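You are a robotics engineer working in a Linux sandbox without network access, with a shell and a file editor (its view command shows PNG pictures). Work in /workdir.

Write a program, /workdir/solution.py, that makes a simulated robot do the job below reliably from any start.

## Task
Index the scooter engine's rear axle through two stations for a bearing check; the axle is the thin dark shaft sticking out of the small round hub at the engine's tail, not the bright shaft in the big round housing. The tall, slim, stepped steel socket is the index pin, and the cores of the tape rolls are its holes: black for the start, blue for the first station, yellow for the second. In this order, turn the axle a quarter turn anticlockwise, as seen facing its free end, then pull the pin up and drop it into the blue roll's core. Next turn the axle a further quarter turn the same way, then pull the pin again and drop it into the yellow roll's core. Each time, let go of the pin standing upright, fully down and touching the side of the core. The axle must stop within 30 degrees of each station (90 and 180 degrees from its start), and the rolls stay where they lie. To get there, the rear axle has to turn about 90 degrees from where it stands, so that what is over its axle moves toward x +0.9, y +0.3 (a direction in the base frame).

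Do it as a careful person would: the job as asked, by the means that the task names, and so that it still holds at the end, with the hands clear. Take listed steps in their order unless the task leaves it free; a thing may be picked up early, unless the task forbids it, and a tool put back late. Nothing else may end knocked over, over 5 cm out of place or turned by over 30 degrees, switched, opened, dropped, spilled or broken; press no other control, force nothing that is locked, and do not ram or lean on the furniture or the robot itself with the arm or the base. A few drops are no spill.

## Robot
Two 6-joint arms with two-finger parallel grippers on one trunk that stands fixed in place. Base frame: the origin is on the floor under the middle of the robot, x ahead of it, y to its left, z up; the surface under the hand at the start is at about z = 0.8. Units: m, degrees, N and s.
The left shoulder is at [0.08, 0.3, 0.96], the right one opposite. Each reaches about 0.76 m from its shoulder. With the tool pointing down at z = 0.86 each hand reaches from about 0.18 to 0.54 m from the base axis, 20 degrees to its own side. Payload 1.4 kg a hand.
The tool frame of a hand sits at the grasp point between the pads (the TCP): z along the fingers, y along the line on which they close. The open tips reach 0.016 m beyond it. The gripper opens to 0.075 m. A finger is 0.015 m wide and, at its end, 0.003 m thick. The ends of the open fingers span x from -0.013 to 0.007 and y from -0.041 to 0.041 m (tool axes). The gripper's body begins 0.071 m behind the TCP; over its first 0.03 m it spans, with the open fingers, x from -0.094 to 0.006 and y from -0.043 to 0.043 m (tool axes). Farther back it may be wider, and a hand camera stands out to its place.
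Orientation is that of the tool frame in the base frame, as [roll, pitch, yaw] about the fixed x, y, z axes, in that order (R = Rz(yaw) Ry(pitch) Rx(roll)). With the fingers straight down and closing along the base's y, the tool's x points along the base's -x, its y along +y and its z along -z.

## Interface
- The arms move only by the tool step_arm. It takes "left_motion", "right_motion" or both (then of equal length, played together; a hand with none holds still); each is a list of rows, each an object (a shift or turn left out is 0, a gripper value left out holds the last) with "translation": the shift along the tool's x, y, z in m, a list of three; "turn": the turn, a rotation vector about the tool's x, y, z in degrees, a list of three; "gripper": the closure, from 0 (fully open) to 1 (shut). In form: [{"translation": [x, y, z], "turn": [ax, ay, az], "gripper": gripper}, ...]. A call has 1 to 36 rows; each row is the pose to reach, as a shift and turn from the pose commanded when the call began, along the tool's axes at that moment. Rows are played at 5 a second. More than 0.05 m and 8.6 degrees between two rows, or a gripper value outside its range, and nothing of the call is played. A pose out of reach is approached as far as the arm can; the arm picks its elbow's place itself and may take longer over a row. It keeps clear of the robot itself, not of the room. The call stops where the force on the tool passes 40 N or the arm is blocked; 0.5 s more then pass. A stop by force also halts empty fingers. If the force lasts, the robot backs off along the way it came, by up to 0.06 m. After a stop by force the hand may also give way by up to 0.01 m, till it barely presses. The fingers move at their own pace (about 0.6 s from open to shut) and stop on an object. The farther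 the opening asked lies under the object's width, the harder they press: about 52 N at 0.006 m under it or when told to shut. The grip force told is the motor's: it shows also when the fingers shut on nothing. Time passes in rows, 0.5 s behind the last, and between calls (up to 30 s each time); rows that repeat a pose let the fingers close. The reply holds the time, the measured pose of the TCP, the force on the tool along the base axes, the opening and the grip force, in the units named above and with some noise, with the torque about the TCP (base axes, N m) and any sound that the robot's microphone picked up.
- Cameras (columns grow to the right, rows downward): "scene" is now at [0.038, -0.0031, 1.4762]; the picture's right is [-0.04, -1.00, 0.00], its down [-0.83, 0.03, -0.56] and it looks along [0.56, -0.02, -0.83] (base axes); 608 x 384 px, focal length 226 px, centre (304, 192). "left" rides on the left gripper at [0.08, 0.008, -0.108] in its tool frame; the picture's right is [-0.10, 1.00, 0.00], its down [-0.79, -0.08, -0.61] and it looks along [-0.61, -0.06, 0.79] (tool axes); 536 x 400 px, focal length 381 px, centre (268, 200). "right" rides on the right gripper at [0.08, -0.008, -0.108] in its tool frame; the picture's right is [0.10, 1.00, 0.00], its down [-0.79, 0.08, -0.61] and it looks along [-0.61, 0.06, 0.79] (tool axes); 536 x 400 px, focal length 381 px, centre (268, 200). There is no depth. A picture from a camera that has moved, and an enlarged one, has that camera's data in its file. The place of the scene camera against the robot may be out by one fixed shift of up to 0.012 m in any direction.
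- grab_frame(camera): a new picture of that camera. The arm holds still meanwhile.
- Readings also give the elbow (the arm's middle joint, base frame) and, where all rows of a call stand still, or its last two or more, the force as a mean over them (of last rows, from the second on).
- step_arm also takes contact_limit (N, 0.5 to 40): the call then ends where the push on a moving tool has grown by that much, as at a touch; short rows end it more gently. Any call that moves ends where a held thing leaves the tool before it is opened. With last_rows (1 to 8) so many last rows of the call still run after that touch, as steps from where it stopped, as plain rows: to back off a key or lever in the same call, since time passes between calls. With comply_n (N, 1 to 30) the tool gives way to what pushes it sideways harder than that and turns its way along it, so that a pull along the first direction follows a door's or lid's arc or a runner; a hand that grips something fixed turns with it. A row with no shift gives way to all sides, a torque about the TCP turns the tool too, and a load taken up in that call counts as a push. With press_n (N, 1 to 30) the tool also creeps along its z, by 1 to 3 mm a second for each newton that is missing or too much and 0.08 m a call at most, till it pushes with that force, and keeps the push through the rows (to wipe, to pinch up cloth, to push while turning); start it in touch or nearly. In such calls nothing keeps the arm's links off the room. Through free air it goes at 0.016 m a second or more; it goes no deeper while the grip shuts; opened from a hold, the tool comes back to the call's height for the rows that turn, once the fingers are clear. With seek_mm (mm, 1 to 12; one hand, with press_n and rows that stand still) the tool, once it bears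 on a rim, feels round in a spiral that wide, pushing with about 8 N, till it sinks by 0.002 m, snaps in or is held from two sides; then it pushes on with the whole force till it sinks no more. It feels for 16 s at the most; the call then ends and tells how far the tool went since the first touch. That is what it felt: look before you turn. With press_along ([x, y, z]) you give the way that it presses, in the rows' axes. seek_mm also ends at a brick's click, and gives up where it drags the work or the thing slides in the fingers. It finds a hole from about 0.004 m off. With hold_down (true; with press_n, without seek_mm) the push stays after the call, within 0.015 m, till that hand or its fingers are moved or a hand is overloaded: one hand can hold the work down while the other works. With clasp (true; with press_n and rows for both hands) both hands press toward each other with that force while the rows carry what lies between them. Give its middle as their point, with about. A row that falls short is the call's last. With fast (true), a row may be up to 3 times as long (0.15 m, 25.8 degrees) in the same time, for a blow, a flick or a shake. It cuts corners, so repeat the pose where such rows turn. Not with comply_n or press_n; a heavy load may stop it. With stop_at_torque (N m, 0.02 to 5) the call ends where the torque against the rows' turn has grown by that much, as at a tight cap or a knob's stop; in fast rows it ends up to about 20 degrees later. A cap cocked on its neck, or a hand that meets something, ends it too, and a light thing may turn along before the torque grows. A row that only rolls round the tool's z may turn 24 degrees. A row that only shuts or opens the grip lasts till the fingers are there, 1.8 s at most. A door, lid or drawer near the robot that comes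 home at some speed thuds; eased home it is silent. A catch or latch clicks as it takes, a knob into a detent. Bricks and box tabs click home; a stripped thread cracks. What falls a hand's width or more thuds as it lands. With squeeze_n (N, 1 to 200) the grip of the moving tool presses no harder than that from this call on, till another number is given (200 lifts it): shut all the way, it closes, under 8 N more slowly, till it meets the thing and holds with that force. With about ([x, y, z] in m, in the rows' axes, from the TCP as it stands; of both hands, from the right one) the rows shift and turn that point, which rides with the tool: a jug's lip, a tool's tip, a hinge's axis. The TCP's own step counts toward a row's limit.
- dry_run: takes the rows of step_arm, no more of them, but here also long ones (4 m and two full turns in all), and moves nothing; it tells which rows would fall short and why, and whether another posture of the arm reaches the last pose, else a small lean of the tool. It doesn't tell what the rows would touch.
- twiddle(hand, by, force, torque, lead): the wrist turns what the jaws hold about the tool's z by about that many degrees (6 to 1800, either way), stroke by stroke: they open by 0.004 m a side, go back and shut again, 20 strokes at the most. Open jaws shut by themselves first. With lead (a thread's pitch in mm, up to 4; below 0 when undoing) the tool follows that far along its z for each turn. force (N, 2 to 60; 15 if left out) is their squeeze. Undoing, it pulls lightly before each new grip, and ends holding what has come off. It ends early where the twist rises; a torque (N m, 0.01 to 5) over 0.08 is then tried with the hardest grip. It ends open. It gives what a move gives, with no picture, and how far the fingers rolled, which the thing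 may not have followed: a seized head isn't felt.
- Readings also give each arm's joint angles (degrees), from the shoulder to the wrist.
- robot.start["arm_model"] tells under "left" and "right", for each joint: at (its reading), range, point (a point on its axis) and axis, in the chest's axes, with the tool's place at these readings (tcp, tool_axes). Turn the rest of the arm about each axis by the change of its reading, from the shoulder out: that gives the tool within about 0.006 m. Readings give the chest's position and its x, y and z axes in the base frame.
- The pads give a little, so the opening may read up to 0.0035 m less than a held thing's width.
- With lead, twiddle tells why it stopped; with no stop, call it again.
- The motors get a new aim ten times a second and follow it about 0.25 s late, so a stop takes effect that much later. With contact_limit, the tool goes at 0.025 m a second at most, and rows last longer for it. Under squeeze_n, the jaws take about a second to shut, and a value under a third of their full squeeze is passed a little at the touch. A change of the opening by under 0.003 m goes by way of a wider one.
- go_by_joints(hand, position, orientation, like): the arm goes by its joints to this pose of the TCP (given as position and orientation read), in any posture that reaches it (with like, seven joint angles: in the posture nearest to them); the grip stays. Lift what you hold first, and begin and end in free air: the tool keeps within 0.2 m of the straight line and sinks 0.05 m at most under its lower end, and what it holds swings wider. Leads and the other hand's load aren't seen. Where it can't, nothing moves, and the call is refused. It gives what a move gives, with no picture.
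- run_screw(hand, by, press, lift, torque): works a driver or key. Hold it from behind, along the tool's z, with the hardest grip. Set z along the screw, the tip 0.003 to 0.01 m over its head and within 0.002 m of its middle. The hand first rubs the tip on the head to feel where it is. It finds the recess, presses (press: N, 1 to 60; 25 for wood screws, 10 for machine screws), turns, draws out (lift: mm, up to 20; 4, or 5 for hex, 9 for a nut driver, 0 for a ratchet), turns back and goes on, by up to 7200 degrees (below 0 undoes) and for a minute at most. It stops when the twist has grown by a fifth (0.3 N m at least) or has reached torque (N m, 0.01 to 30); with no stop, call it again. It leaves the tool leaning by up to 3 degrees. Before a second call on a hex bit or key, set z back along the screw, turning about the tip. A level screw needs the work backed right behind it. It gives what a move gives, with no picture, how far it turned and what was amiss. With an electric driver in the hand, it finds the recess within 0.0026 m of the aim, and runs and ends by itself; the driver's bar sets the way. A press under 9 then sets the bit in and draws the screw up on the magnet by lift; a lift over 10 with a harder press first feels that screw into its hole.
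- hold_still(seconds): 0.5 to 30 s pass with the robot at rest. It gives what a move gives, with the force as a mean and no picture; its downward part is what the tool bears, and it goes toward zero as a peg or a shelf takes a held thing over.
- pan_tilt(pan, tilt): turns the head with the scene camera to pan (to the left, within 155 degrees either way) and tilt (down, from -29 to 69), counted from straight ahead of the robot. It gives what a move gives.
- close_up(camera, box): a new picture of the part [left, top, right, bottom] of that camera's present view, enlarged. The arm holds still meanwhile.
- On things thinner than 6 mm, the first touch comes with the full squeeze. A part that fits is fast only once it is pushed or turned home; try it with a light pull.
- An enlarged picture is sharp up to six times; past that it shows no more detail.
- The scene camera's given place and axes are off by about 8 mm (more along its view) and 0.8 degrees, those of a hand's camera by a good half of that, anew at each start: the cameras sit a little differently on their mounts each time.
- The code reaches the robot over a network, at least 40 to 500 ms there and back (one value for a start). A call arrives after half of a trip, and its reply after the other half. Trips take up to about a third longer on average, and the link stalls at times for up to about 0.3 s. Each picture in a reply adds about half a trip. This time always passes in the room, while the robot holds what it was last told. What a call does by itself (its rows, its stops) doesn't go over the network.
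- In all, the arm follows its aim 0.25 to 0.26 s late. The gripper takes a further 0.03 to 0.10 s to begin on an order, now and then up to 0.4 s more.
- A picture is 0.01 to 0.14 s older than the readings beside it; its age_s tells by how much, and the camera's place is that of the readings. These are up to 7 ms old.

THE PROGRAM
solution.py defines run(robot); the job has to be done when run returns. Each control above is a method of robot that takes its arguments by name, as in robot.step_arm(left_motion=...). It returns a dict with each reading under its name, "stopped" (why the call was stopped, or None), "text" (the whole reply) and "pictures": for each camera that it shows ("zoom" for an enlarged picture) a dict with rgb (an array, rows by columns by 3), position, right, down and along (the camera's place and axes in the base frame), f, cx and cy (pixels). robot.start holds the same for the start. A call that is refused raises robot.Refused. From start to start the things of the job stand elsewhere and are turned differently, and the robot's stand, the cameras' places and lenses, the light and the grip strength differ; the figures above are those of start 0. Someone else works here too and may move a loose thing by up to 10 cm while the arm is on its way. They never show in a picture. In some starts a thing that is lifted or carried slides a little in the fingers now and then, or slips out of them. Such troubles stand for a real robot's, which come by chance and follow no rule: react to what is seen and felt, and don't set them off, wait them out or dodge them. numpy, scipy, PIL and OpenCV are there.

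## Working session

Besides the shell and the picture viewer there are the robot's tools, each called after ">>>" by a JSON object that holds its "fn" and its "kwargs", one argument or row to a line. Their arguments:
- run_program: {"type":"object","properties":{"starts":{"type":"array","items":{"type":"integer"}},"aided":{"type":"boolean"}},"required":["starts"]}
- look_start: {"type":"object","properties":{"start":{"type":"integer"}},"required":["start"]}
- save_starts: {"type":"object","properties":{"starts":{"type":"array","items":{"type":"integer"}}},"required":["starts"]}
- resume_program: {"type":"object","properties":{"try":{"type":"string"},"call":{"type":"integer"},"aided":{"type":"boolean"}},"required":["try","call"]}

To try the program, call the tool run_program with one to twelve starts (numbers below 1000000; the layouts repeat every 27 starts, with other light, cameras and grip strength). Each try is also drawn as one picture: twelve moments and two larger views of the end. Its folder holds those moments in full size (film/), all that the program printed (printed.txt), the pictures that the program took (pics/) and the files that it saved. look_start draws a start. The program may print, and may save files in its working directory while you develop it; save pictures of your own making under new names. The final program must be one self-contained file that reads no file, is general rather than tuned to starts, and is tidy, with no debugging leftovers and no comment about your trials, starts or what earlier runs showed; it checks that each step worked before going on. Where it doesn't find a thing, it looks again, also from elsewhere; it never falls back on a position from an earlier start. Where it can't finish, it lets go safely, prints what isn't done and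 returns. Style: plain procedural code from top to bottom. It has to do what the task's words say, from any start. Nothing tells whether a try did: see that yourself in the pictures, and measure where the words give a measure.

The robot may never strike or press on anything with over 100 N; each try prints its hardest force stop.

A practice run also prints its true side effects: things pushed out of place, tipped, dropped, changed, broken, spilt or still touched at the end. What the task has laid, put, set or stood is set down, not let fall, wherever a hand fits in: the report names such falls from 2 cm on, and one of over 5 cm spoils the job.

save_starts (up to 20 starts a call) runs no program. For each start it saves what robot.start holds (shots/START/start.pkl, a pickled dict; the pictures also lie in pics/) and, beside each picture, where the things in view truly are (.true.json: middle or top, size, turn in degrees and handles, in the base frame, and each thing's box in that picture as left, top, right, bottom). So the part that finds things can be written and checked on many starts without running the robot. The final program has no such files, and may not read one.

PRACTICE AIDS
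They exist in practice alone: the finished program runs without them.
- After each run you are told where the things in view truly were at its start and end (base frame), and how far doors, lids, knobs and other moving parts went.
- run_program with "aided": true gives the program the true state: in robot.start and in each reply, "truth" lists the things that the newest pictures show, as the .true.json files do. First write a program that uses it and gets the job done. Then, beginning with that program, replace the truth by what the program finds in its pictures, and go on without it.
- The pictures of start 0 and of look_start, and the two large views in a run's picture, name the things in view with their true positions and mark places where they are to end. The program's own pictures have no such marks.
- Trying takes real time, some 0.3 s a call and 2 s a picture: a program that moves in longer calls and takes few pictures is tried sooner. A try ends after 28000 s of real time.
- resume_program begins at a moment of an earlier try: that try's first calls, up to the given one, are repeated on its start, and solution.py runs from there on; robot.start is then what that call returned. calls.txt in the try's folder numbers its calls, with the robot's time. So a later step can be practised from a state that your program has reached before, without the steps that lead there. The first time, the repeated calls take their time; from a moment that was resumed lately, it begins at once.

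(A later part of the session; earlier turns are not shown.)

```bash
cd /workdir && sed -n 480,960p solution.py
```

```text
    return np.concatenate(parts)


def fit_fingers(pic, pose):
    """How far the open fingers appear from where they should (tool axes), and how well they fit."""
    place, axes = pose
    _, shift = search(pic, finger_outline(pose, OPENING), 30, np.arange(-0.02, 0.0201, 0.002))
    x, quality = fit(pic, lambda x: finger_outline((place + shift + x[:3], turned(x[3:]) @ axes), OPENING),
                     [0.005] * 3 + [0.3] * 3)
    return axes.T @ (shift + x[:3]), quality


def calibrate(bot, hand):
    """Find how a hand camera sits on its mount, from where its own open fingers appear."""
    over_bench = -25 * SIDE[hand]
    for tilt in (None, 0, -10, 10):
        if bot.camera_quality[hand] > 0.8:
            return
        if tilt is None:
            pic, pose = bot.robot.start["pictures"][hand], bot.first_pose[hand]
        else:
            place = shoulder(hand) + turned(over_bench * UP) @ [0.27 + 0.003 * tilt, 0, 0]
            reach_out(bot, hand, (place, pointing_down(over_bench, tilt)))
            pic, pose = bot.robot.grab_frame(camera=hand)["pictures"][hand], measured(bot, hand)
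            park(bot, hand)
        shift, quality = fit_fingers(pic, pose)
        if quality > bot.camera_quality[hand]:
            bot.camera_shift[hand], bot.camera_quality[hand] = shift, quality


# ---------------------------------------------------------------------------------- the head camera

def bench_places(height, step=0.005):
    """A grid over the part of the bench that the arms can reach."""
    ahead, left = np.arange(0.2, 0.9, step), np.arange(-0.55, 0.55, step)
    return np.stack(np.meshgrid(ahead, left, BENCH + height), -1).reshape(-1, 3)


def best_places(places, scores, count, least=-np.inf):
    """The places with the highest scores, no two of them close together."""
    chosen = []
    while len(chosen) < count and scores.max() > least:
        chosen.append(places[scores.argmax()])
        scores = np.where(np.linalg.norm(places - chosen[-1], axis=1) < 0.05, -np.inf, scores)
    return chosen


def at_height(pic, point, height):
    """Where the line of sight through a point passes that height over the bench."""
    sight = point - pic["position"]
    return pic["position"] + sight * (BENCH + height - pic["position"][2]) / sight[..., 2:]


def colours(pic, points):
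    at = project(pic, points)
    return np.stack([sample(channel(pic, weights), at) for weights in np.eye(3)], -1)


def colour_misfit(pic, tops, colour):
    """How much rolls with their tops at these places would differ from tape of that colour on bare bench."""
    tape, around = (colours(pic, tops[:, None] + ring(np.zeros(3), UP, radius, 1, 12, GREY)[:, 0])
                    for radius in (0.026, 0.05))
    bench = np.median(around, axis=(0, 1))
    return (np.percentile(np.linalg.norm(tape - bench - TAPE_COLOUR[colour], axis=-1), 45, axis=1)
            + 0.5 * np.median(np.linalg.norm(around - bench, axis=-1), axis=1))


def roll_silhouette(pic, top, normal, mix):
    return np.concatenate([arc(pic, top, normal, ROLL_RADIUS, 1, 180, 90, 24, mix),
                           arc(pic, top - ROLL_HEIGHT * normal, normal, ROLL_RADIUS, 1, 0, 70, 16, mix)])


def roll_outline(pic, top, normal, colour):
    mix = TAPE_MIX[colour]
    return np.concatenate([roll_silhouette(pic, top, normal, mix),
                           ring(top, normal, CORE_OUTSIDE, -1, 48, mix), ring(top, normal, CORE_INSIDE, 1, 48, mix)])


def spot_roll(bot, view, colour):
    """The middle of a roll's top as the head camera sees it, or None."""
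    tops = bench_places(ROLL_HEIGHT)
    middle = tops.mean(0)
    scores = sweep(view, roll_silhouette(view, middle, UP, np.negative(TAPE_COLOUR[colour])), tops - middle)
    for top in best_places(tops, scores - colour_misfit(view, tops, colour), 8):
        pic = enlarged(bot, "scene", view, top, 0.06)
        score, shift = search(pic, roll_outline(pic, top, UP, colour), 50, (-0.02, 0.0, 0.02))
        misfit = {name: colour_misfit(pic, (top + shift)[None], name)[0] for name in TAPE_COLOUR}
        if score > 0.38 and misfit[colour] == min(misfit.values()) < 0.5:
            return at_height(pic, top + shift, ROLL_HEIGHT)
    return None


def tail_outline(pic, centre, axis, mix):
    """The edges of the hub and the axle against the bench, seen from aslant."""
    return np.concatenate([arc(pic, centre, axis, HUB_RADIUS, 1, 180, 90, 24, mix),
                           sides(pic, centre, axis, HUB_RADIUS, -HUB_DEPTH, 0.0, 4, mix),
                           sides(pic, centre, axis, AXLE_RADIUS, 0.01, AXLE_LENGTH, 5, mix)])


def spot_hub(bot, view):
    """The middle of the hub's face and the axle's direction as the head camera sees them, or None."""
    axis = unit(np.cross(UP, AXLE_TOP_MOVES))
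    places = bench_places(AXLE_HEIGHT)
    middle = places.mean(0)
    scores = sweep(view, tail_outline(view, middle, axis, WARM), places - middle)
    for centre in best_places(places, scores, 8):
        pic = enlarged(bot, "scene", view, centre, 0.08)

        def outline(centre, axis):
            return np.concatenate([hub_outline(centre, axis), tail_outline(pic, centre, axis, GREY)])

        score, shift, guess = max((search(pic, outline(centre, guess), 50, np.arange(-0.06, 0.07, 0.02)) + (guess,)
                                   for guess in turned(np.arange(-21, 22, 7)[:, None] * UP) @ axis),
                                  key=lambda found: found[0])
        x, quality = fit(pic, lambda x: outline(centre + shift + x[:3], leaned(guess, x[3:])), [0.01] * 3 + [0.05] * 2)
        if score > 0.27 and quality > 0.33:
            by_size = centre + shift + x[:3]
            by_height = at_height(pic, by_size, AXLE_HEIGHT)
            return by_height + flat(by_size - by_height) / 2, unit(flat(leaned(guess, x[3:])))
    return None


def look_for(bot, name, spot, *arguments):
    """Look for a thing with the head, in other directions too if it is not found."""
    for pan, tilt in HEAD_VIEWS:
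        if np.abs(np.subtract(bot.reading["head pan, tilt"], (pan, tilt))).max() > 2:
            bot.reading = bot.robot.pan_tilt(pan=pan, tilt=tilt)
        view = dict(bot.robot.grab_frame(camera="scene")["pictures"]["scene"])
        bot.first_view = bot.first_view or view
        found = spot(bot, view, *arguments)
        if found is not None:
            return found
    raise Trouble(f"{name} was not found")


# ---------------------------------------------------------------------------------- the axle

def hub_outline(centre, axis):
    return np.concatenate([ring(centre, axis, radius, sign, 60, GREY) for radius, sign in HUB_RINGS])


def tip_outline(tip, axis):
    return np.concatenate([ring(tip, axis, AXLE_DIMPLE, 1, 20, GREY),
                           ring(tip, axis, AXLE_RADIUS - 0.001, -1, 12, GREY)])


def fit_hub(pic, centre, axis, spread):
    """The middle of the hub's face and the axle's direction, seen from about end-on; None if not seen."""
    depths = np.arange(-spread, spread + 1e-6, 0.004)
    _, shift = search(pic, hub_outline(centre, axis), int(spread * 2200), depths)
    x, quality = fit(pic, lambda x: hub_outline(centre + shift + x[:3], leaned(axis, x[3:])), [0.005] * 3 + [0.03] * 2)
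    centre = centre + shift + x[:3]
    tip_score, shift = search(pic, tip_outline(centre + AXLE_LENGTH * axis, axis), 14, blur=0.8)
    tip = centre + AXLE_LENGTH * axis + shift
    x, _ = fit(pic, lambda x: ring(tip + x, axis, AXLE_DIMPLE, 1, 20, GREY), [0.0005] * 3, (2,))
    sight = unit(tip + x - pic["position"])
    tip = pic["position"] + sight * ((centre + AXLE_LENGTH * axis - pic["position"]) @ axis) / (sight @ axis)
    if quality < 0.3 or tip_score < 0.3:
        return None
    return centre, unit(tip - centre)


def axle_grip(centre, axis, turn, slant):
    """The tool's pose on the axle. turn: the camera's side, from straight up; slant: the tool against the axle."""
    side = turned(turn * axis) @ unit(flat(UP, axis))
    ahead = -axis * np.cos(np.radians(slant)) + side * np.sin(np.radians(slant))
    x = unit(flat(side, ahead))
    return centre + (AXLE_LENGTH - 0.006) * axis - 0.001 * x, np.c_[x, np.cross(ahead, x), ahead]


def spline_wave(pic, centre, axis):
    """The splines as a complex number: its angle over their count is where they stand, its size how well they show."""
    angle = np.radians(np.arange(0, 360, 2))[:, None]
    top = unit(flat(UP, axis))
    out = np.cos(angle) * top + np.sin(angle) * np.cross(axis, top)
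    image = channel(pic, WARM)
    profile = sum(sample(image, project(pic, centre + SPLINE_END * axis + radius * out)) for radius in SPLINE_RADII)
    profile = np.tanh(3 * (profile - ndimage.uniform_filter1d(profile, len(angle) // SPLINES, mode="wrap")))
    return np.mean(profile * np.exp(1j * SPLINES * angle[:, 0]))


def stroke_poses(centre, axis, first, slant):
    grips = [axle_grip(centre, axis, first + share * STROKE, slant) for share in (0, 0.5, 1)]
    return grips + [(grips[0][0] + 0.08 * axis, grips[0][1])]


def plan_strokes(centre, axis, hands):
    """The hand, first turn and slant that leave the joints most room."""
    plans = [(hand, first, slant) for hand in hands for first in range(70, 106, 5) for slant in range(15, 41, 5)]
    return max(plans, key=lambda plan: room(plan[0], stroke_poses(centre, axis, *plan[1:])))


def see_hub(bot, hand, hub, spread):
    """The hub (centre, axis) as the hand sees it from where it is, or else from a little farther back."""
    for _ in range(3):
        seen = fit_hub(hand_picture(bot, hand), *hub, spread)
        if seen is not None:
            return seen
        place, axes = bot.aim[hand]
        play(bot, hand, straight(bot.aim[hand], (place + 0.012 * hub[1], axes)))
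        spread = max(spread, 0.03) + 0.01
    raise Trouble("the hand did not find the axle")


def line_up(bot, hand, hub, first, slant):
    """Bring the open fingers round the axle's end, looking as they go. Returns the hub."""
    for _ in range(5):
        grip = axle_grip(*hub, first, slant)
        if not settle(bot, hand, grip, 0.0015, 4):
            raise Trouble("the hand met something at the axle")
        hub = see_hub(bot, hand, hub, 0.012)
        grip = axle_grip(*hub, first, slant)
        off = grip[1].T @ (grip[0] - measured(bot, hand)[0])
        if np.linalg.norm(off) < 0.0028:
            return hub
    if np.linalg.norm(off) > 0.005:
        raise Trouble("the fingers did not get round the axle")
    return hub


def see_splines(bot, hand, hub):
    return spline_wave(hand_picture(bot, hand, hub[0] + SPLINE_END * hub[1], 0.02), *hub)


def stroke(bot, hand, hub, degrees):
    """Grip the axle, turn it and let go. Returns by how much the hand turned."""
    centre, axis = hub
    slacken(bot, hand)
    set_fingers(bot, hand, 0.03, 0.02, 0, 0, 0)
    held = abs(finger_gap(bot, hand) - 2 * AXLE_RADIUS) < 0.004
    slacken(bot, hand)
    place, axes = measured(bot, hand)
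    pivot = place + flat(centre - place, axis)
    if held:
        turns = [turned(angle * axis) for angle in np.linspace(0, degrees, int(abs(degrees) / 3) + 2)[1:]]
        play(bot, hand, [(pivot + turn @ (place - pivot), turn @ axes) for turn in turns])
    turn = turn_between(axes, measured(bot, hand)[1]) @ axis
    slacken(bot, hand)
    set_fingers(bot, hand, 0.025, 0.04, OPENING)
    return turn


def turn_axle(bot, station):
    """Turn the axle on to a station, in strokes. Its splines show how far each stroke has taken it."""
    hub = bot.hub = look_for(bot, "the axle", spot_hub)
    bot.free_hands = [hand for hand in SIDE if (bot.first_pose[hand][0] - hub[0]) @ hub[1] > -0.03]
    if not bot.free_hands:
        raise Trouble("no arm is on the axle's side of the engine")
    hand, first, slant = plan_strokes(*hub, bot.free_hands)
    calibrate(bot, hand)

    def stand_off(distance, rise=0.0):
        place, axes = axle_grip(*hub, first, slant)
        return place + distance * hub[1] + rise * UP, axes

    reach_out(bot, hand, stand_off(0.1, 0.025))
    bot.way_back[hand] = [bot.aim[hand]]
    hub = see_hub(bot, hand, hub, 0.06)
    for distance in (0.05, 0.03):
        _, first, slant = plan_strokes(*hub, [hand])
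        settle(bot, hand, stand_off(distance), 0.004, 2)
        hub = see_hub(bot, hand, hub, 0.02)
    bot.way_back[hand] = [stand_off(0.04), stand_off(0.08, 0.025)]

    doubts = 0
    while station - bot.axle_turn > AXLE_TOLERANCE:
        hub = line_up(bot, hand, hub, first, slant)
        before = see_splines(bot, hand, hub)
        left = station - bot.axle_turn
        turn = stroke(bot, hand, hub, left / np.ceil(left / (STROKE + 4)))
        bot.axle_turn += turn
        hub = see_hub(bot, hand, hub, 0.015)
        after = see_splines(bot, hand, hub)
        slip = 0.0
        if min(abs(before), abs(after)) > 0.06:
            pitch = 360 / SPLINES
            slip = (turn - np.degrees(np.angle(after / before)) / SPLINES + 0.35 * pitch) % pitch - 0.35 * pitch
        bot.axle_turn -= slip
        doubts += slip > 7 or turn < 3
        if doubts > 2:
            raise Trouble("the axle does not follow the fingers")
        if station - bot.axle_turn > AXLE_TOLERANCE:
            play(bot, hand, [axle_grip(*hub, first + share * turn, slant) for share in np.linspace(1, 0, 8)[1:]])
    withdraw(bot, hand)


# ---------------------------------------------------------------------------------- seeing the pin and the rolls

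def fit_roll(pic, colour, top, normal, spread):
    """The middle of a roll's top and its upward direction in a hand's picture; None if not seen."""
    pixels = int(spread * pic["f"] / np.linalg.norm(top - pic["position"])) + 2
    depths = np.linspace(-1, 1, 9) * min(spread, 0.03)
    score, shift = search(pic, roll_outline(pic, top, normal, colour), pixels, depths, 1.5)
    x, quality = fit(pic, lambda x: roll_outline(pic, top + shift + x[:3], leaned(normal, x[3:]), colour),
                     [0.005] * 3 + [0.05] * 2, (6, 3, 2))
    top, normal = top + shift + x[:3], leaned(normal, x[3:])
    tape, core = (ring(top, normal, radius, 1, 48, GREY)[:, 0] for radius in (0.026, 0.019))
    shown = in_view(pic, tape) & in_view(pic, core)
    if shown.mean() < 0.3:
        return None
    tape, core = (np.median(colours(pic, points[shown]), axis=0) for points in (tape, core))
    seen = min(TAPE_COLOUR, key=lambda name: abs((tape - core - TAPE_COLOUR[name]) @ TINT))
    return (top, normal) if min(score / 0.3, quality / 0.4) > (1 + shown.mean()) / 2 and seen == colour else None


def grid(first, first_steps, second, second_steps):
    """All shifts by so many steps along one way and so many along another."""
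    return np.stack(np.meshgrid(first_steps, second_steps), -1).reshape(-1, 2) @ [first, second]


def standing_outline(pic, foot, axis):
    """The pin's edges above the roll. Its side mirrors the bench; its step and its top mirror the grey ceiling."""
    top = foot + PIN_LENGTH * axis
    return np.concatenate([sides(pic, foot, axis, PIN_RADIUS, ROLL_HEIGHT, PIN_STEP - 0.004, 16, WARM),
                           sides(pic, foot, axis, PIN_RADIUS, ROLL_HEIGHT, PIN_STEP - 0.012, 8, np.negative(TINT)),
                           sides(pic, foot, axis, PIN_NECK, PIN_STEP + 0.004, PIN_LENGTH - 0.003, 12, WARM),
                           arc(pic, foot + PIN_STEP * axis, axis, PIN_RADIUS, 1, 0, 80, 20, TINT),
                           arc(pic, foot + (PIN_STEP + 0.0009) * axis, axis, PIN_NECK, -1, 0, 70, 16, TINT),
                           arc(pic, top - 0.0007 * axis, axis, PIN_NECK, 1, 0, 75, 12, TINT),
                           arc(pic, top, axis, PIN_BORE, 1, 0, 65, 14, GREY),
                           arc(pic, top, axis, PIN_RIM, 1, 180, 45, 14, WARM)])


def fit_standing(pic, foot, axis):
    """The foot of a pin that stands about here, on the plane through this foot; None if not seen."""
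    ways, steps = np.array(across(axis)), np.arange(-0.0064, 0.0065, 0.0004)
    shifts = grid(ways[0], steps, ways[1], steps)
    foot = foot + shifts[sweep(pic, standing_outline(pic, foot, axis), shifts, 1.5).argmax()]
    x, quality = fit(pic, lambda x: standing_outline(pic, foot + x @ ways, axis), [0.001, 0.001])
    return foot + x @ ways if quality > 0.23 else None


def ring_scores(pic, foot, axis, shifts):
    """How well the rings round the pin show at each of these shifts. They are bright or dark, as the light falls."""
    rings = [arc(pic, foot + height * axis, axis, radius, 1, 0, 60, 14, GREY) for height, radius in PIN_RINGS]
    return sum(np.abs(sweep(pic, each, shifts)) for each in rings)


def fit_held(pic, foot, axis):
    """The foot of a held pin that may have slid along its axis. A long slide must fit clearly better than none."""
    top, sideways = foot + PIN_LENGTH * axis, unit(np.cross(axis, pic["position"] - foot))
    shifts = grid(axis, np.arange(-0.045, 0.01, 0.0003), sideways, np.arange(-0.002, 0.0021, 0.0004))
    scores = ring_scores(pic, foot, axis, shifts) - 0.25 * (np.abs(shifts @ axis) > 0.005)
    for part in (arc(pic, top, axis, PIN_BORE, 1, 0, 60, 14, GREY),
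                 arc(pic, top, axis, PIN_RIM - 0.0003, 1, 180, 60, 14, GREY),
                 sides(pic, foot, axis, PIN_RADIUS, 0.002, PIN_GRIP, 14, WARM)):
        scores += sweep(pic, part, shifts)
    return foot + shifts[scores.argmax()]


# ---------------------------------------------------------------------------------- moving the pin
# A move's state: the hand and its tilt, and the roll that it is at (colour, top, normal).
# For a pin that stands outside the cores the colour is None, and top is where a roll round it would have its top.

def pin_grip(move, point, normal):
    """The tool's pose with its pads round this point of an upright pin."""
    axes = turned(np.degrees(np.cross(UP, normal))) @ pointing_down(azimuth_of(move.hand, point), move.tilt)
    return point - PAD * axes[:, 2], axes


def stand_off(move, top, back, rise):
    """The tool's pose behind and above the grip on a pin in this roll."""
    place, axes = pin_grip(move, top + (PIN_GRIP - ROLL_HEIGHT + rise) * UP, UP)
    return place - back * unit(flat(axes[:, 2])), axes


def room_at(move, top):
    return room(move.hand, [stand_off(move, top, 0, rise) for rise in (0, CARRY_HEIGHT)])


def plan_move(bot, here, there):
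    """The hand and tilt that reach both places with enough room, as near to the usual tilt as can be."""
    moves = [SimpleNamespace(hand=hand, tilt=tilt) for tilt in (20, 25, 15, 30, 10, 35) for hand in bot.free_hands]
    return max(moves, key=lambda move: min(room_at(move, here), room_at(move, there), 38))


def mark_covered(bot, hand, pic):
    """Mark the part of a hand's picture that its fingers and the pin between them cover."""
    foot, axis = held_pin(bot, hand)
    pin = np.concatenate([ring(end, axis, PIN_RADIUS, 1, 12, GREY) for end in (foot, foot + PIN_LENGTH * axis)])
    pic["covered"] = np.zeros(pic["rgb"].shape[:2], np.uint8)
    for outline in (pin, finger_outline(measured(bot, hand), finger_gap(bot, hand))):
        cv2.fillConvexPoly(pic["covered"], cv2.convexHull(project(pic, outline[:, 0]).astype(np.int32)), 1)


def find_roll(bot, move, colour, top, back):
    """Find a roll with the hand's camera: from where the hand is, or else from farther along the way back."""
    hand = move.hand
    for spread, step in ((0.04, 0.0), (0.08, 0.035), (0.12, 0.035)):
        if step:
            place, axes = bot.aim[hand]
            play(bot, hand, straight((place, axes), (place + step * unit(flat(back)), axes), 0.015))
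        pic = hand_picture(bot, hand)
        if bot.hold[hand] is not None:
            mark_covered(bot, hand, pic)
        roll = fit_roll(pic, colour, top, move.normal, spread)
        if roll is not None:
            move.colour, (move.top, move.normal) = colour, roll
            return
    raise Trouble(f"the hand did not find the {colour} roll")


def look_closely(bot, move, foot):
    """A close-up of the roll and of a pin with its foot about here. Updates where the roll is."""
    for _ in range(2):
        pic = hand_picture(bot, move.hand, [move.top - ROLL_HEIGHT / 2 * UP, foot + PIN_LENGTH * UP], [0.04, 0.022])
        if move.colour is None:
            return pic
        roll = fit_roll(pic, move.colour, move.top, move.normal, 0.014)
        if roll is not None:
            move.top, move.normal = roll
            return pic
    raise Trouble(f"the {move.colour} roll is not where it was")


def see_standing(bot, move, spread=0.004):
    """The foot of the standing pin."""
    if move.colour is None:
        foot, move.normal = see_loose(bot, move.hand, move.top - ROLL_HEIGHT * move.normal, move.normal, spread)
        move.top = foot + ROLL_HEIGHT * move.normal
        return foot
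    pic = look_closely(bot, move, move.top - ROLL_HEIGHT * UP)
    foot = fit_standing(pic, move.top - ROLL_HEIGHT * move.normal, move.normal)
    if foot is None:
        raise Trouble(f"the pin does not stand in the {move.colour} roll")
    return foot


def note_hold(bot, hand, foot, axis):
    """Note how the pin sits in the tool's axes. The pads keep it parallel to them."""
    place, axes = measured(bot, hand)
    bot.hold[hand] = (foot - place) @ axes, unit(axis @ axes * [1, 0, 1])


def held_pin(bot, hand):
    """The foot and axis of the pin in the fingers."""
    if finger_gap(bot, hand) < PIN_NECK:
        raise Trouble("the pin has slipped out of the fingers")
    place, axes = measured(bot, hand)
    return place + axes @ bot.hold[hand][0], axes @ bot.hold[hand][1]


def check_hold(bot, hand):
    if np.linalg.norm(bot.hold[hand][0] - [0, 0, PAD]) > PIN_STEP + 0.005:
        raise Trouble("the pin has slid too far in the fingers")


def see_held(bot, move):
    """Look at the roll, and whether the pin has slid. Returns the foot's height and its way off the core's middle."""
    foot, axis = held_pin(bot, move.hand)
    foot = fit_held(look_closely(bot, move, foot), foot, axis)
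    note_hold(bot, move.hand, foot, axis)
    return (foot - move.top) @ move.normal + ROLL_HEIGHT, np.linalg.norm(flat(foot - move.top, move.normal))


def hold_at(bot, move, top, height, aside=0.0):
    """The tool's pose with the held pin upright over a roll, its foot at this height and so far aside."""
    foot, axis = held_pin(bot, move.hand)
    place, axes = measured(bot, move.hand)
    swing = turned((azimuth_of(move.hand, top) - azimuth_of(move.hand, foot)) * move.normal)
    swing = turned(np.degrees(np.cross(swing @ axis, move.normal))) @ swing
    return top + (height - ROLL_HEIGHT) * move.normal + swing @ (place - foot + aside * axes[:, 1]), swing @ axes


def close_on_pin(bot, hand):
    set_fingers(bot, hand, NARROW, 0.032, 0.028, 0, 0, 0, 0, 0)
    if abs(finger_gap(bot, hand) - PIN_RADIUS - PIN_NECK) > 0.006:
        raise Trouble("the fingers did not get hold of the pin")


def let_go(bot, hand, opening=OPENING):
    """Open the fingers gently."""
    slacken(bot, hand)
    set_fingers(bot, hand, *np.linspace(0.02, 0.032, 8), NARROW, opening)
    bot.hold[hand] = None


def pull_pin(bot, move):
    """Grip the standing pin and pull it up."""
    hand = move.hand
    foot = see_standing(bot, move)
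```

```bash
cd /workdir && sed -n 960,1390p solution.py
```

```text
    foot = see_standing(bot, move)
    for _ in range(5):
        grip = pin_grip(move, foot + PIN_GRIP * move.normal, move.normal)
        if (np.abs((grip[0] - measured(bot, hand)[0]) @ grip[1]) < [0.003, 0.0015, 0.003]).all():
            break
        if not settle(bot, hand, grip, 0.0015, 2):
            raise Trouble("the hand met something at the pin")
        foot = see_standing(bot, move)
    close_on_pin(bot, hand)
    place, axes = measured(bot, hand)
    note_hold(bot, hand, place + flat(foot - place, axes[:, 1]), move.normal)
    for _ in range(4):
        settle(bot, hand, hold_at(bot, move, move.top, CARRY_HEIGHT), 0.003, 2)
        height, _ = see_held(bot, move)
        check_hold(bot, hand)
        if height > CARRY_HEIGHT - 0.005:
            return
    raise Trouble("the pin did not come up")


def carry_pin(bot, move, colour, top):
    """Carry the pin, low over the bench, to over the roll that lies about here. Look on the way whether it slides."""
    hand = move.hand
    end = top - 0.001 * move.tilt * unit(flat(top - shoulder(hand)))
    for place in np.linspace(move.top, end, int(np.linalg.norm(end - move.top) / 0.03) + 2)[1:]:
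        arrived = nudge(bot, hand, hold_at(bot, move, place, CARRY_HEIGHT))
        foot, axis = held_pin(bot, hand)
        if not arrived:
            raise Trouble("the arm was stopped while it carried the pin")
        seen = fit_held(hand_picture(bot, hand, [foot, foot + PIN_LENGTH * axis], 0.022), foot, axis)
        note_hold(bot, hand, seen, axis)
        check_hold(bot, hand)
        if (foot - seen) @ axis > 0.005:
            settle(bot, hand, hold_at(bot, move, place, CARRY_HEIGHT), 0.003, 2)
    find_roll(bot, move, colour, top, move.top - end)
    settle(bot, hand, hold_at(bot, move, move.top, CARRY_HEIGHT - 0.003), 0.003, 2)


def set_down(bot, move):
    """Lower the pin into the core, bring it to the side just over the bench, and go on down till it stands."""
    shifts = pushes = 0
    for _ in range(24):
        height, off = see_held(bot, move)
        if height < -0.0035:
            raise Trouble("the pin is not seen clearly in the fingers")
        if height < 0.001 * max(pushes, 1):
            return
        if height > ROLL_HEIGHT - 0.002 and off > 0.003:
            goal = np.clip(height - 0.004, 0.026, 0.032), 0.0
        elif height > 0.006:
            goal = max(height - 0.008, 0.0035), np.interp(height, (0.012, 0.028), (CORE_PLAY / 2, 0.0))
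        elif off < CORE_PLAY - 0.001 and shifts < 3:
            goal, shifts = (0.003, CORE_PLAY), shifts + 1
        else:
            goal, pushes = (height - 0.003, min(off + 0.001, CORE_PLAY)), pushes + 1
        nudge(bot, move.hand, hold_at(bot, move, move.top, *goal))
    raise Trouble("the pin did not go down into the core")


def lower_till_touch(bot, hand):
    """Lower the hand till it stops following, as what it holds stands on something."""
    heights = []
    while finger_gap(bot, hand) > PIN_NECK and (len(heights) < 4 or heights[-4] - heights[-1] > 0.002):
        place, axes = bot.aim[hand]
        if not play(bot, hand, [(place - 0.0035 * UP, axes)]):
            return
        heights.append(measured(bot, hand)[0][2])


def put_back(bot, move):
    """Set the held pin down by feel: where it is if it hangs between the rolls, or else in the roll last seen."""
    foot, _ = held_pin(bot, move.hand)
    if foot[2] > move.top[2] - 0.003:
        for top in (move.top + flat(foot - move.top), move.top):
            settle(bot, move.hand, hold_at(bot, move, top, CARRY_HEIGHT), 0.002, 3)
    lower_till_touch(bot, move.hand)


def take_up_play(bot, move):
    """Close the last of the play between the standing pin and the core's side.

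    A finger on the pin would only tip it, so a fingertip eases the roll against it till the pin is seen to stir.
    """
    hand = move.hand

    def beside_roll(height):
        _, axes = pin_grip(move, move.top, move.normal)
        middle = move.top + (height - ROLL_HEIGHT) * move.normal
        return middle - FINGERTIP * axes[:, 2] - 0.0033 * side * axes[:, 1], axes

    def pin_middle():
        foot = see_standing(bot, move)
        return foot + PIN_LENGTH / 2 * move.normal

    side = np.sign((see_standing(bot, move) - move.top) @ pin_grip(move, move.top, move.normal)[1][:, 1])
    settle(bot, hand, beside_roll(0.028), 0.0015, 3)
    see_standing(bot, move)
    for _ in range(5):
        if not settle(bot, hand, beside_roll(0.01), 0.0015, 3):
            raise Trouble(f"the hand met something at the {move.colour} roll")
        before = pin_middle()
        off = flat(before - move.top, move.normal)
        place, axes = measured(bot, hand)
        toward = side * axes[:, 1]
        play_left = max(np.sqrt(max(CORE_PLAY ** 2 - off @ off + (off @ toward) ** 2, 0)) - off @ toward, 0)
        gap = np.clip(2 * (ROLL_RADIUS + (move.top - place) @ toward - play_left - 0.0023),
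                      2 * ROLL_RADIUS - 0.001, OPENING - 0.003)
        set_fingers(bot, hand, *np.linspace(OPENING - 0.003, gap, 16))
        set_fingers(bot, hand, OPENING, OPENING)
        after = pin_middle()
        stirred = (before - after) @ toward > 0.0004
        if stirred and np.linalg.norm(flat(after - move.top, move.normal)) > CORE_PLAY - 0.001:
            return
    raise Trouble("the pin does not touch the core's side")


def move_pin(bot, target):
    """Take the pin from where it stands to the core of the target roll."""
    source, bot.pin_roll = bot.pin_roll, None
    source, here = (source, look_for(bot, f"the {source} roll", spot_roll, source)) if source else find_pin(bot)
    there = look_for(bot, f"the {target} roll", spot_roll, target)
    move = bot.move = plan_move(bot, here, there)
    hand, move.colour, move.top, move.normal = move.hand, source, here, UP
    calibrate(bot, hand)
    reach_out(bot, hand, stand_off(move, here, 0.055, 0.07))
    if source:
        find_roll(bot, move, source, here, shoulder(hand) - here)
    else:
        see_standing(bot, move, 0.013)
    there = there + move.top - here
    settle(bot, hand, stand_off(move, move.top, 0.03, 0.035), 0.003, 1)
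    if source != target:
        pull_pin(bot, move)
        carry_pin(bot, move, target, there)
        set_down(bot, move)
        let_go(bot, hand)
    take_up_play(bot, move)
    bot.pin_roll = target
    withdraw(bot, hand)


# ---------------------------------------------------------------------------------- seeing a dropped pin
# Its edges are bright or dark as the light falls, so only their directions count.

def line_directions(pic, blur, rolls):
    """The direction of a picture's lines, but for those of the rolls, as complex numbers of twice that angle."""
    down, right = np.gradient(np.stack([channel(pic, weights) for weights in np.eye(3)], -1), axis=(0, 1))
    real, imaginary, energy = (cv2.GaussianBlur(each.sum(-1), (0, 0), blur)
                               for each in (down ** 2 - right ** 2, -2 * right * down, down ** 2 + right ** 2))
    scale = energy + cv2.GaussianBlur(energy, (0, 0), 2 * blur + 2) + 2 * np.median(energy)
    for top in rolls:
        for depth, radius in ((0, ROLL_RADIUS), (0, CORE_OUTSIDE), (0, CORE_INSIDE), (ROLL_HEIGHT, ROLL_RADIUS)):
            at = project(pic, arc(pic, top - depth * UP, UP, radius, 1, 0, 90 if depth else 180, 60, GREY)[:, 0])
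            cv2.polylines(scale, [at.astype(np.int32)], False, 1e6, 4)
    return np.pad(((real + 1j * imaginary) / scale)[1:-1, 1:-1], 1)


def pin_lines():
    """Short lines on a pin along z, seen from x: their middles, weighted spans, and which end must face the camera."""
    lines = []
    for angle in (-90, -50, -17, 17, 50, 90):
        out, span = turned(angle * UP)[:, 0], 0.006 if abs(angle) == 90 else 0.0012
        lines += [[*(height * UP + (PIN_RADIUS if height < PIN_STEP else PIN_NECK) * out), *(span * UP), 0]
                  for height in (0.004, 0.011, 0.021, 0.028, 0.035, 0.042, 0.049, 0.058, 0.064, 0.07, 0.076)]
    round_side = (0, PIN_RADIUS, 0, 0), (0.016, PIN_RADIUS, 0, 0), (0.053, 0.0117, 0, 0), (PIN_LENGTH, PIN_RIM, 0, 0)
    on_foot = (0, PIN_RADIUS, 180, -1), (0, 0.006, 0, -1), (0, 0.006, 180, -1)
    on_top = (PIN_LENGTH, PIN_RIM, 180, 1), (PIN_LENGTH, PIN_BORE, 0, 1), (PIN_LENGTH, PIN_BORE, 180, 1)
    for height, radius, middle, end in round_side + on_foot + on_top:
        for axes in turned((middle + np.linspace(-60, 60, 7))[:, None] * UP):
            lines.append([*(height * UP + radius * axes[:, 0]), *((0.2 if end else 0.6) * radius * axes[:, 1]), end])
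    lines = np.array(lines)
    return lines[:, :3] - PIN_LENGTH / 2 * UP, lines[:, 3:6], lines[:, 6]


def pin_scores(pic, field, middles, axes):
    """How well the pin's lengthwise lines and its rings show in each of many poses."""
    points, spans, ends = pin_lines()
    sight = pic["position"] - middles
    side = unit(np.cross(axes, sight))
    frames = np.stack([np.cross(side, axes), side, axes], 1)
    at, ahead = (project(pic, middles[:, None] + each @ frames) for each in (points, points + 0.01 * spans))
    along = (ahead - at) @ [1, 1j]
    length = np.abs(along) * np.linalg.norm(sight, axis=1, keepdims=True) / (0.01 * pic["f"])
    length *= (ends == 0) | (ends * (sight * axes).sum(1, keepdims=True) > PIN_LENGTH / 2)
    u, v = np.clip(at, 0, np.array(field.shape[::-1]) - 1).astype(int).transpose(2, 0, 1)
    evidence = (field[v, u] * along.conj() / along).real * length
    lengthwise = spans[:, 2] > 0
    return np.stack([evidence[:, part].sum(1) / (length[:, part].sum(1) + doubt)
                     for part, doubt in ((lengthwise, 0.06), (~lengthwise, 0.1))], 1)


def from_rolls(points, rolls):
    """How far each point is from the side of the nearest roll, seen from above."""
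    return np.linalg.norm(points[:, None, :2] - np.array(rolls)[:, :2], axis=-1).min(1) - ROLL_RADIUS


def at_rest(pic, middles, axes, rolls):
    """The middles of pins, moved along the line of sight till the pins touch the bench or lie flat on a roll."""
    height = PIN_LENGTH / 2 * np.abs(axes[:, 2:]) + PIN_RADIUS * np.linalg.norm(axes[:, :2], axis=1, keepdims=True)
    on_roll = at_height(pic, middles, height + ROLL_HEIGHT)
    lies_on_roll = (from_rolls(on_roll, rolls) < 0.008) & (np.abs(axes[:, 2]) < 0.15)
    return np.where(lies_on_roll[:, None], on_roll, at_height(pic, middles, height))


def fit_loose(pic, middles, axes, rolls=()):
    """The pin's score, middle and axis: the best of many guesses, of which the better are varied ever more finely."""
    pixels = pic["f"] / np.linalg.norm(middles[0] - pic["position"])
    for size in np.geomspace(0.002, 0.0004, 10):
        field = line_directions(pic, max(size * pixels, 0.7), rolls)
        if rolls:
            middles = at_rest(pic, middles, axes, rolls)
        scores = np.concatenate([pin_scores(pic, field, middles[k:k + 2000], axes[k:k + 2000])
                                 for k in range(0, len(axes), 2000)])
        scores = scores.min(1) + 300 * (size - 0.0004) * scores.max(1)
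        best = np.argsort(-scores)[:max(len(axes) // 40, 40)]
        score, middle, axis = scores[best[0]], middles[best[0]], axes[best[0]]
        best = np.repeat(best, 20 if len(best) > 40 else 40)
        along_sight = CHANCE.normal(0, 2 * size, (len(best), 1)) * unit(middle - pic["position"])
        middles = CHANCE.normal(middles[best] + along_sight, 0.6 * size)
        axes = unit(CHANCE.normal(axes[best], 25 * size))
    return score, middle, axis


def change_at(bot, view, points):
    """For each row of points, how much their colours have changed since the head's first view."""
    change = colours(view, points) - colours(bot.first_view, points)
    return np.linalg.norm(change, axis=-1).mean(1)


def was_bare(bot, places):
    """Whether the bench round each of these places was bare in the head's first view."""
    around = colours(bot.first_view, places[:, None] + ring(np.zeros(3), UP, 0.025, 1, 12, GREY)[:, 0])
    return np.percentile(np.linalg.norm(around - np.median(around, axis=(0, 1)), axis=-1), 85, axis=1) < 0.45


def spot_pin(bot, view, rolls):
    """The pin's foot and axis as the head sees them, upright in a core or where the bench has changed; or None."""
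    places = bench_places(PIN_RADIUS)
    places = places[(from_rolls(places, rolls) < 0.18) & in_view(view, places) & in_view(bot.first_view, places)]
    places = places[was_bare(bot, places) | (from_rolls(places, rolls) < 0.035)]
    guesses = [(top, CHANCE.normal(top + 0.021 * UP, 0.004, (8000, 3)), unit(CHANCE.normal(UP, 0.04, (8000, 3))))
               for top in rolls]
    changes = change_at(bot, view, places[:, None] + ring(np.zeros(3), UP, 0.01, 1, 8, GREY)[:, 0])
    for place in best_places(places, changes, 5, 0.4):
        axes = CHANCE.normal(size=(300000, 3))
        axes[:, 2] = np.abs(axes[:, 2]) * CHANCE.choice([0, 0, 1, 1, 30], len(axes))
        axes = unit(axes)
        middles = at_rest(view, place + CHANCE.uniform(-0.04, 0.04, axes.shape), axes, rolls)
        along = middles[:, None] + axes[:, None] * np.linspace(-0.034, 0.034, 5)[:, None]
        best = np.argsort(-change_at(bot, view, along))[:20000]
        guesses.append((place, middles[best], axes[best]))
    fits = [fit_loose(enlarged(bot, "scene", view, place, 0.08), middles, axes, rolls)
            for place, middles, axes in guesses]
    score, middle, axis = max(fits, key=lambda found: found[0])
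    if abs(axis[2]) < 0.16:
        axis = unit(flat(axis))
    return (middle - PIN_LENGTH / 2 * axis, axis) if score > 0.14 else None


def see_loose(bot, hand, foot, axis, spread):
    """The foot and axis of a dropped pin that is about here, as the hand sees them.

    One picture shows distance and lean poorly, so the smaller the spread, the less of the change in them is believed.
    """
    middle = foot + PIN_LENGTH / 2 * axis
    for spread in spread + np.array([0, 0.006, 0.012]):
        pic = hand_picture(bot, hand, middle, PIN_LENGTH / 2 + 3 * spread)
        score, seen, seen_axis = fit_loose(pic, CHANCE.normal(middle, spread, (40000, 3)),
                                           unit(CHANCE.normal(axis, 0.08, (40000, 3))))
        if score > 0.085 and seen_axis @ axis > 0.92 and abs(seen[2] - middle[2]) < 0.02:
            sight, doubt = unit(seen - pic["position"]), max(1 - spread / 0.013, 0)
            axis = unit(seen_axis + doubt * (axis - seen_axis))
            return seen + doubt * ((middle - seen) @ sight) * sight - PIN_LENGTH / 2 * axis, axis
    raise Trouble("the hand did not find the dropped pin")


# ---------------------------------------------------------------------------------- standing a fallen pin up
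# A plan has the hand, the tool's azimuth and tilt, the pin's lean toward that azimuth, the place of the pads
# (height on the pin, aside), and the azimuth and lean with which the pin is set down again.

def pads_at(point, azimuth, tilt, back=0.0):
    """The tool's pose with its pads round a point, or so far back from that."""
    axes = pointing_down(azimuth, tilt)
    return point - (PAD + back) * axes[:, 2], axes


def lean_of(axis, near):
    """A pin's azimuth, within 90 degrees of near, and its lean toward that azimuth."""
    half_turns, off = divmod(np.degrees(np.arctan2(axis[1], axis[0])) - near + 90, 180)
    return near + off - 90, np.degrees(np.arccos(axis[2])) * (-1) ** half_turns


def righting(plan, start, end, count):
    """The tool's poses that turn the lifted pin, just over the rolls, while the pads go from over start to over end."""
    poses = []
    for point, azimuth, lean in zip(*(np.linspace(*ends, count) for ends in
                                      ((start, end), (plan.azimuth, plan.end_azimuth), (plan.lean, plan.end_lean)))):
        height = 0.035 + plan.height * np.cos(np.radians(lean)) + PIN_RADIUS * abs(np.sin(np.radians(lean)))
        poses.append(pads_at(np.r_[point[:2], BENCH + height], azimuth, plan.tilt + plan.lean - lean))
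    return poses


def finger_room(pose, rolls):
    """How far the half open fingers can keep from the rolls at this pose, and how far aside they must be for that."""
    place, axes = pose
    fingers = place + np.array([[flare * up - 0.0056, side * (NARROW / 2 + 0.003 + 0.24 * up), FINGERTIP - up]
                                for flare in (-0.8, 0.28) for side in (-1, 1)
                                for up in (0, 0.01, 0.02, 0.035, 0.05)]) @ axes.T
    low = fingers[fingers[:, 2] < BENCH + ROLL_HEIGHT + 0.004]
    return max(((from_rolls(low + aside * axes[:, 1], rolls).min(initial=0.01), aside * axes[:, 1])
                for aside in (0, 0.005, -0.005)), key=lambda each: each[0])


def plan_righting(bot, foot, axis, end, rolls):
    """The plan with most room. A pin that cannot be stood up as it lies is first laid with its top toward the arm."""
    plans = []
    for hand in bot.free_hands:
        out = azimuth_of(hand, foot)
        for near in (out - 60, out + 60):
            azimuth, lean = lean_of(axis, near)
            ways = [(tilt, 0.066, turn, 0, 1.0)
                    for tilt in range(-32, 41, 8) for turn in range(-120, 121, 15) if abs(tilt + lean) < 61]
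            ways += [(tilt, height, turn, lean, 0.25 - 4 * abs(height - PIN_LENGTH / 2))
                     for tilt in (0, 12, 24) for height in np.arange(0.008, 0.073, 0.008)
                     for turn in ((-105, 105) if lean > 0 else (-70, -55, 55, 70))]
            for tilt, height, turn, end_lean, worth in ways:
                point = foot + height * axis
                clear, aside = finger_room(pads_at(point, azimuth, tilt), rolls)
                plan = SimpleNamespace(hand=hand, azimuth=azimuth, tilt=tilt, lean=lean, height=height, aside=aside,
                                       end_azimuth=out + turn, end_lean=end_lean)
                poses = [pads_at(point, azimuth, tilt, back) for back in (0, 0.07)] + righting(plan, point, end, 5)
                plan.room = min(room(hand, poses, bot.hub), 4500 * clear)
                plans.append((worth * plan.room, plan))
    return max(plans, key=lambda each: each[0])[1]


def stand_up(bot, foot, axis, rolls):
    """Take up a pin that lies or leans, turn it and set it down on the bench beside where it was."""
    places = bench_places(0.0)
    detour = np.linalg.norm(places - foot, axis=1) + 2 * np.abs(places[:, 0] - np.mean(rolls, axis=0)[0])
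    space = np.minimum(from_rolls(places, rolls), (places - bot.hub[0]) @ bot.hub[1] - 0.19)
    end = places[np.argmax(np.minimum(space, 0.05) - 0.1 * detour)]
    plan = plan_righting(bot, foot, axis, end, rolls)
    if plan.room < 5:
        raise Trouble("the pin has fallen where no hand can take it")
    hand, shift = plan.hand, end - foot - plan.height * axis
    calibrate(bot, hand)
    reach_out(bot, hand, pads_at(foot + plan.height * axis, plan.azimuth, plan.tilt, 0.07))
    for spread, back in ((0.013, 0.035), (0.005, 0.0)):
        foot, axis = see_loose(bot, hand, foot, axis, spread)
        point = foot + plan.height * axis + plan.aside
        grip = pads_at(point, lean_of(axis, plan.azimuth)[0], plan.tilt, back)
        set_fingers(bot, hand, NARROW, NARROW)
        if not settle(bot, hand, grip, 0.002, 2) or np.linalg.norm(grip[0] - measured(bot, hand)[0]) > 0.008:
            raise Trouble("the hand met something at the fallen pin")
    close_on_pin(bot, hand)
    way = righting(plan, point, point + shift, 40)
    play(bot, hand, straight(bot.aim[hand], way[0], 0.008) + way[1:])
    lower_till_touch(bot, hand)
    let_go(bot, hand, NARROW if plan.end_lean else OPENING)
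    withdraw(bot, hand)


def find_pin(bot):
    """Look for the pin and stand it up if it has fallen. Returns its roll's colour, if it is in one, and its place."""
    for _ in range(4):
        rolls = {colour: look_for(bot, f"the {colour} roll", spot_roll, colour) for colour in TAPE_COLOUR}
        foot, axis = look_for(bot, "the pin", spot_pin, list(rolls.values()))
        if axis[2] > 0.92:
            top = flat(foot + PIN_LENGTH / 2 * axis) + (BENCH + ROLL_HEIGHT) * UP
            colour = min(rolls, key=lambda name: np.linalg.norm(rolls[name] - top))
            return (colour, rolls[colour]) if np.linalg.norm(rolls[colour] - top) < 0.012 else (None, top)
        stand_up(bot, foot, axis, list(rolls.values()))
    raise Trouble("the pin does not stay upright")


# ---------------------------------------------------------------------------------- the job

def set_up(robot):
    """What the program keeps track of."""
    bot = SimpleNamespace(robot=robot, reading=robot.start, hub=None, free_hands=list(SIDE), first_view=None,
                          axle_turn=0.0, pin_roll="black", move=None)
    bot.first_pose = {hand: measured(bot, hand) for hand in SIDE}
    bot.aim = dict(bot.first_pose)
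    bot.slack = {hand: np.zeros(6) for hand in SIDE}
    bot.camera_shift = {hand: np.zeros(3) for hand in SIDE}
    bot.camera_quality = {hand: 0.0 for hand in SIDE}
    bot.way_back = {hand: [] for hand in SIDE}
    bot.hold = {hand: None for hand in SIDE}
    return bot


def clear_hands(bot):
    """Set down what is held, let go, and park both arms."""
    for hand in SIDE:
        if PIN_NECK < finger_gap(bot, hand) < NARROW - 0.005:
            if bot.hold[hand] is not None:
                put_back(bot, bot.move)
            let_go(bot, hand)
        bot.hold[hand] = None
        withdraw(bot, hand)


def run(robot):
    bot = set_up(robot)
    steps = [("turning the axle to the first station", turn_axle, 90),
             ("moving the pin to the blue roll", move_pin, "blue"),
             ("turning the axle to the second station", turn_axle, 180),
             ("moving the pin to the yellow roll", move_pin, "yellow")]
    failures = 0
    while True:
        try:
            clear_hands(bot)
            if not steps or failures >= ATTEMPTS:
                break
            _, step, goal = steps[0]
            step(bot, goal)
            steps, failures = steps[1:], 0
        except (Trouble, robot.Refused) as trouble:
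            print(f"Trouble: {trouble}")
            failures += 3 if isinstance(trouble, Blocked) else 1
            if failures > ATTEMPTS + 2:
                break
    print("Not done: " + ", ".join(name for name, _, _ in steps) if steps else "Done.")
```

```bash
cd /workdir && cp solution.py bak/clean_d.py && python3 -m pyflakes solution.py 2>/dev/null; grep -nE "open\(|truth|DBG|LOG|pickle|imwrite|np\.save" solution.py; md5sum solution.py
```

```text
cc4c09ff0e57215b31bea08f72f1aa4f  solution.py
```

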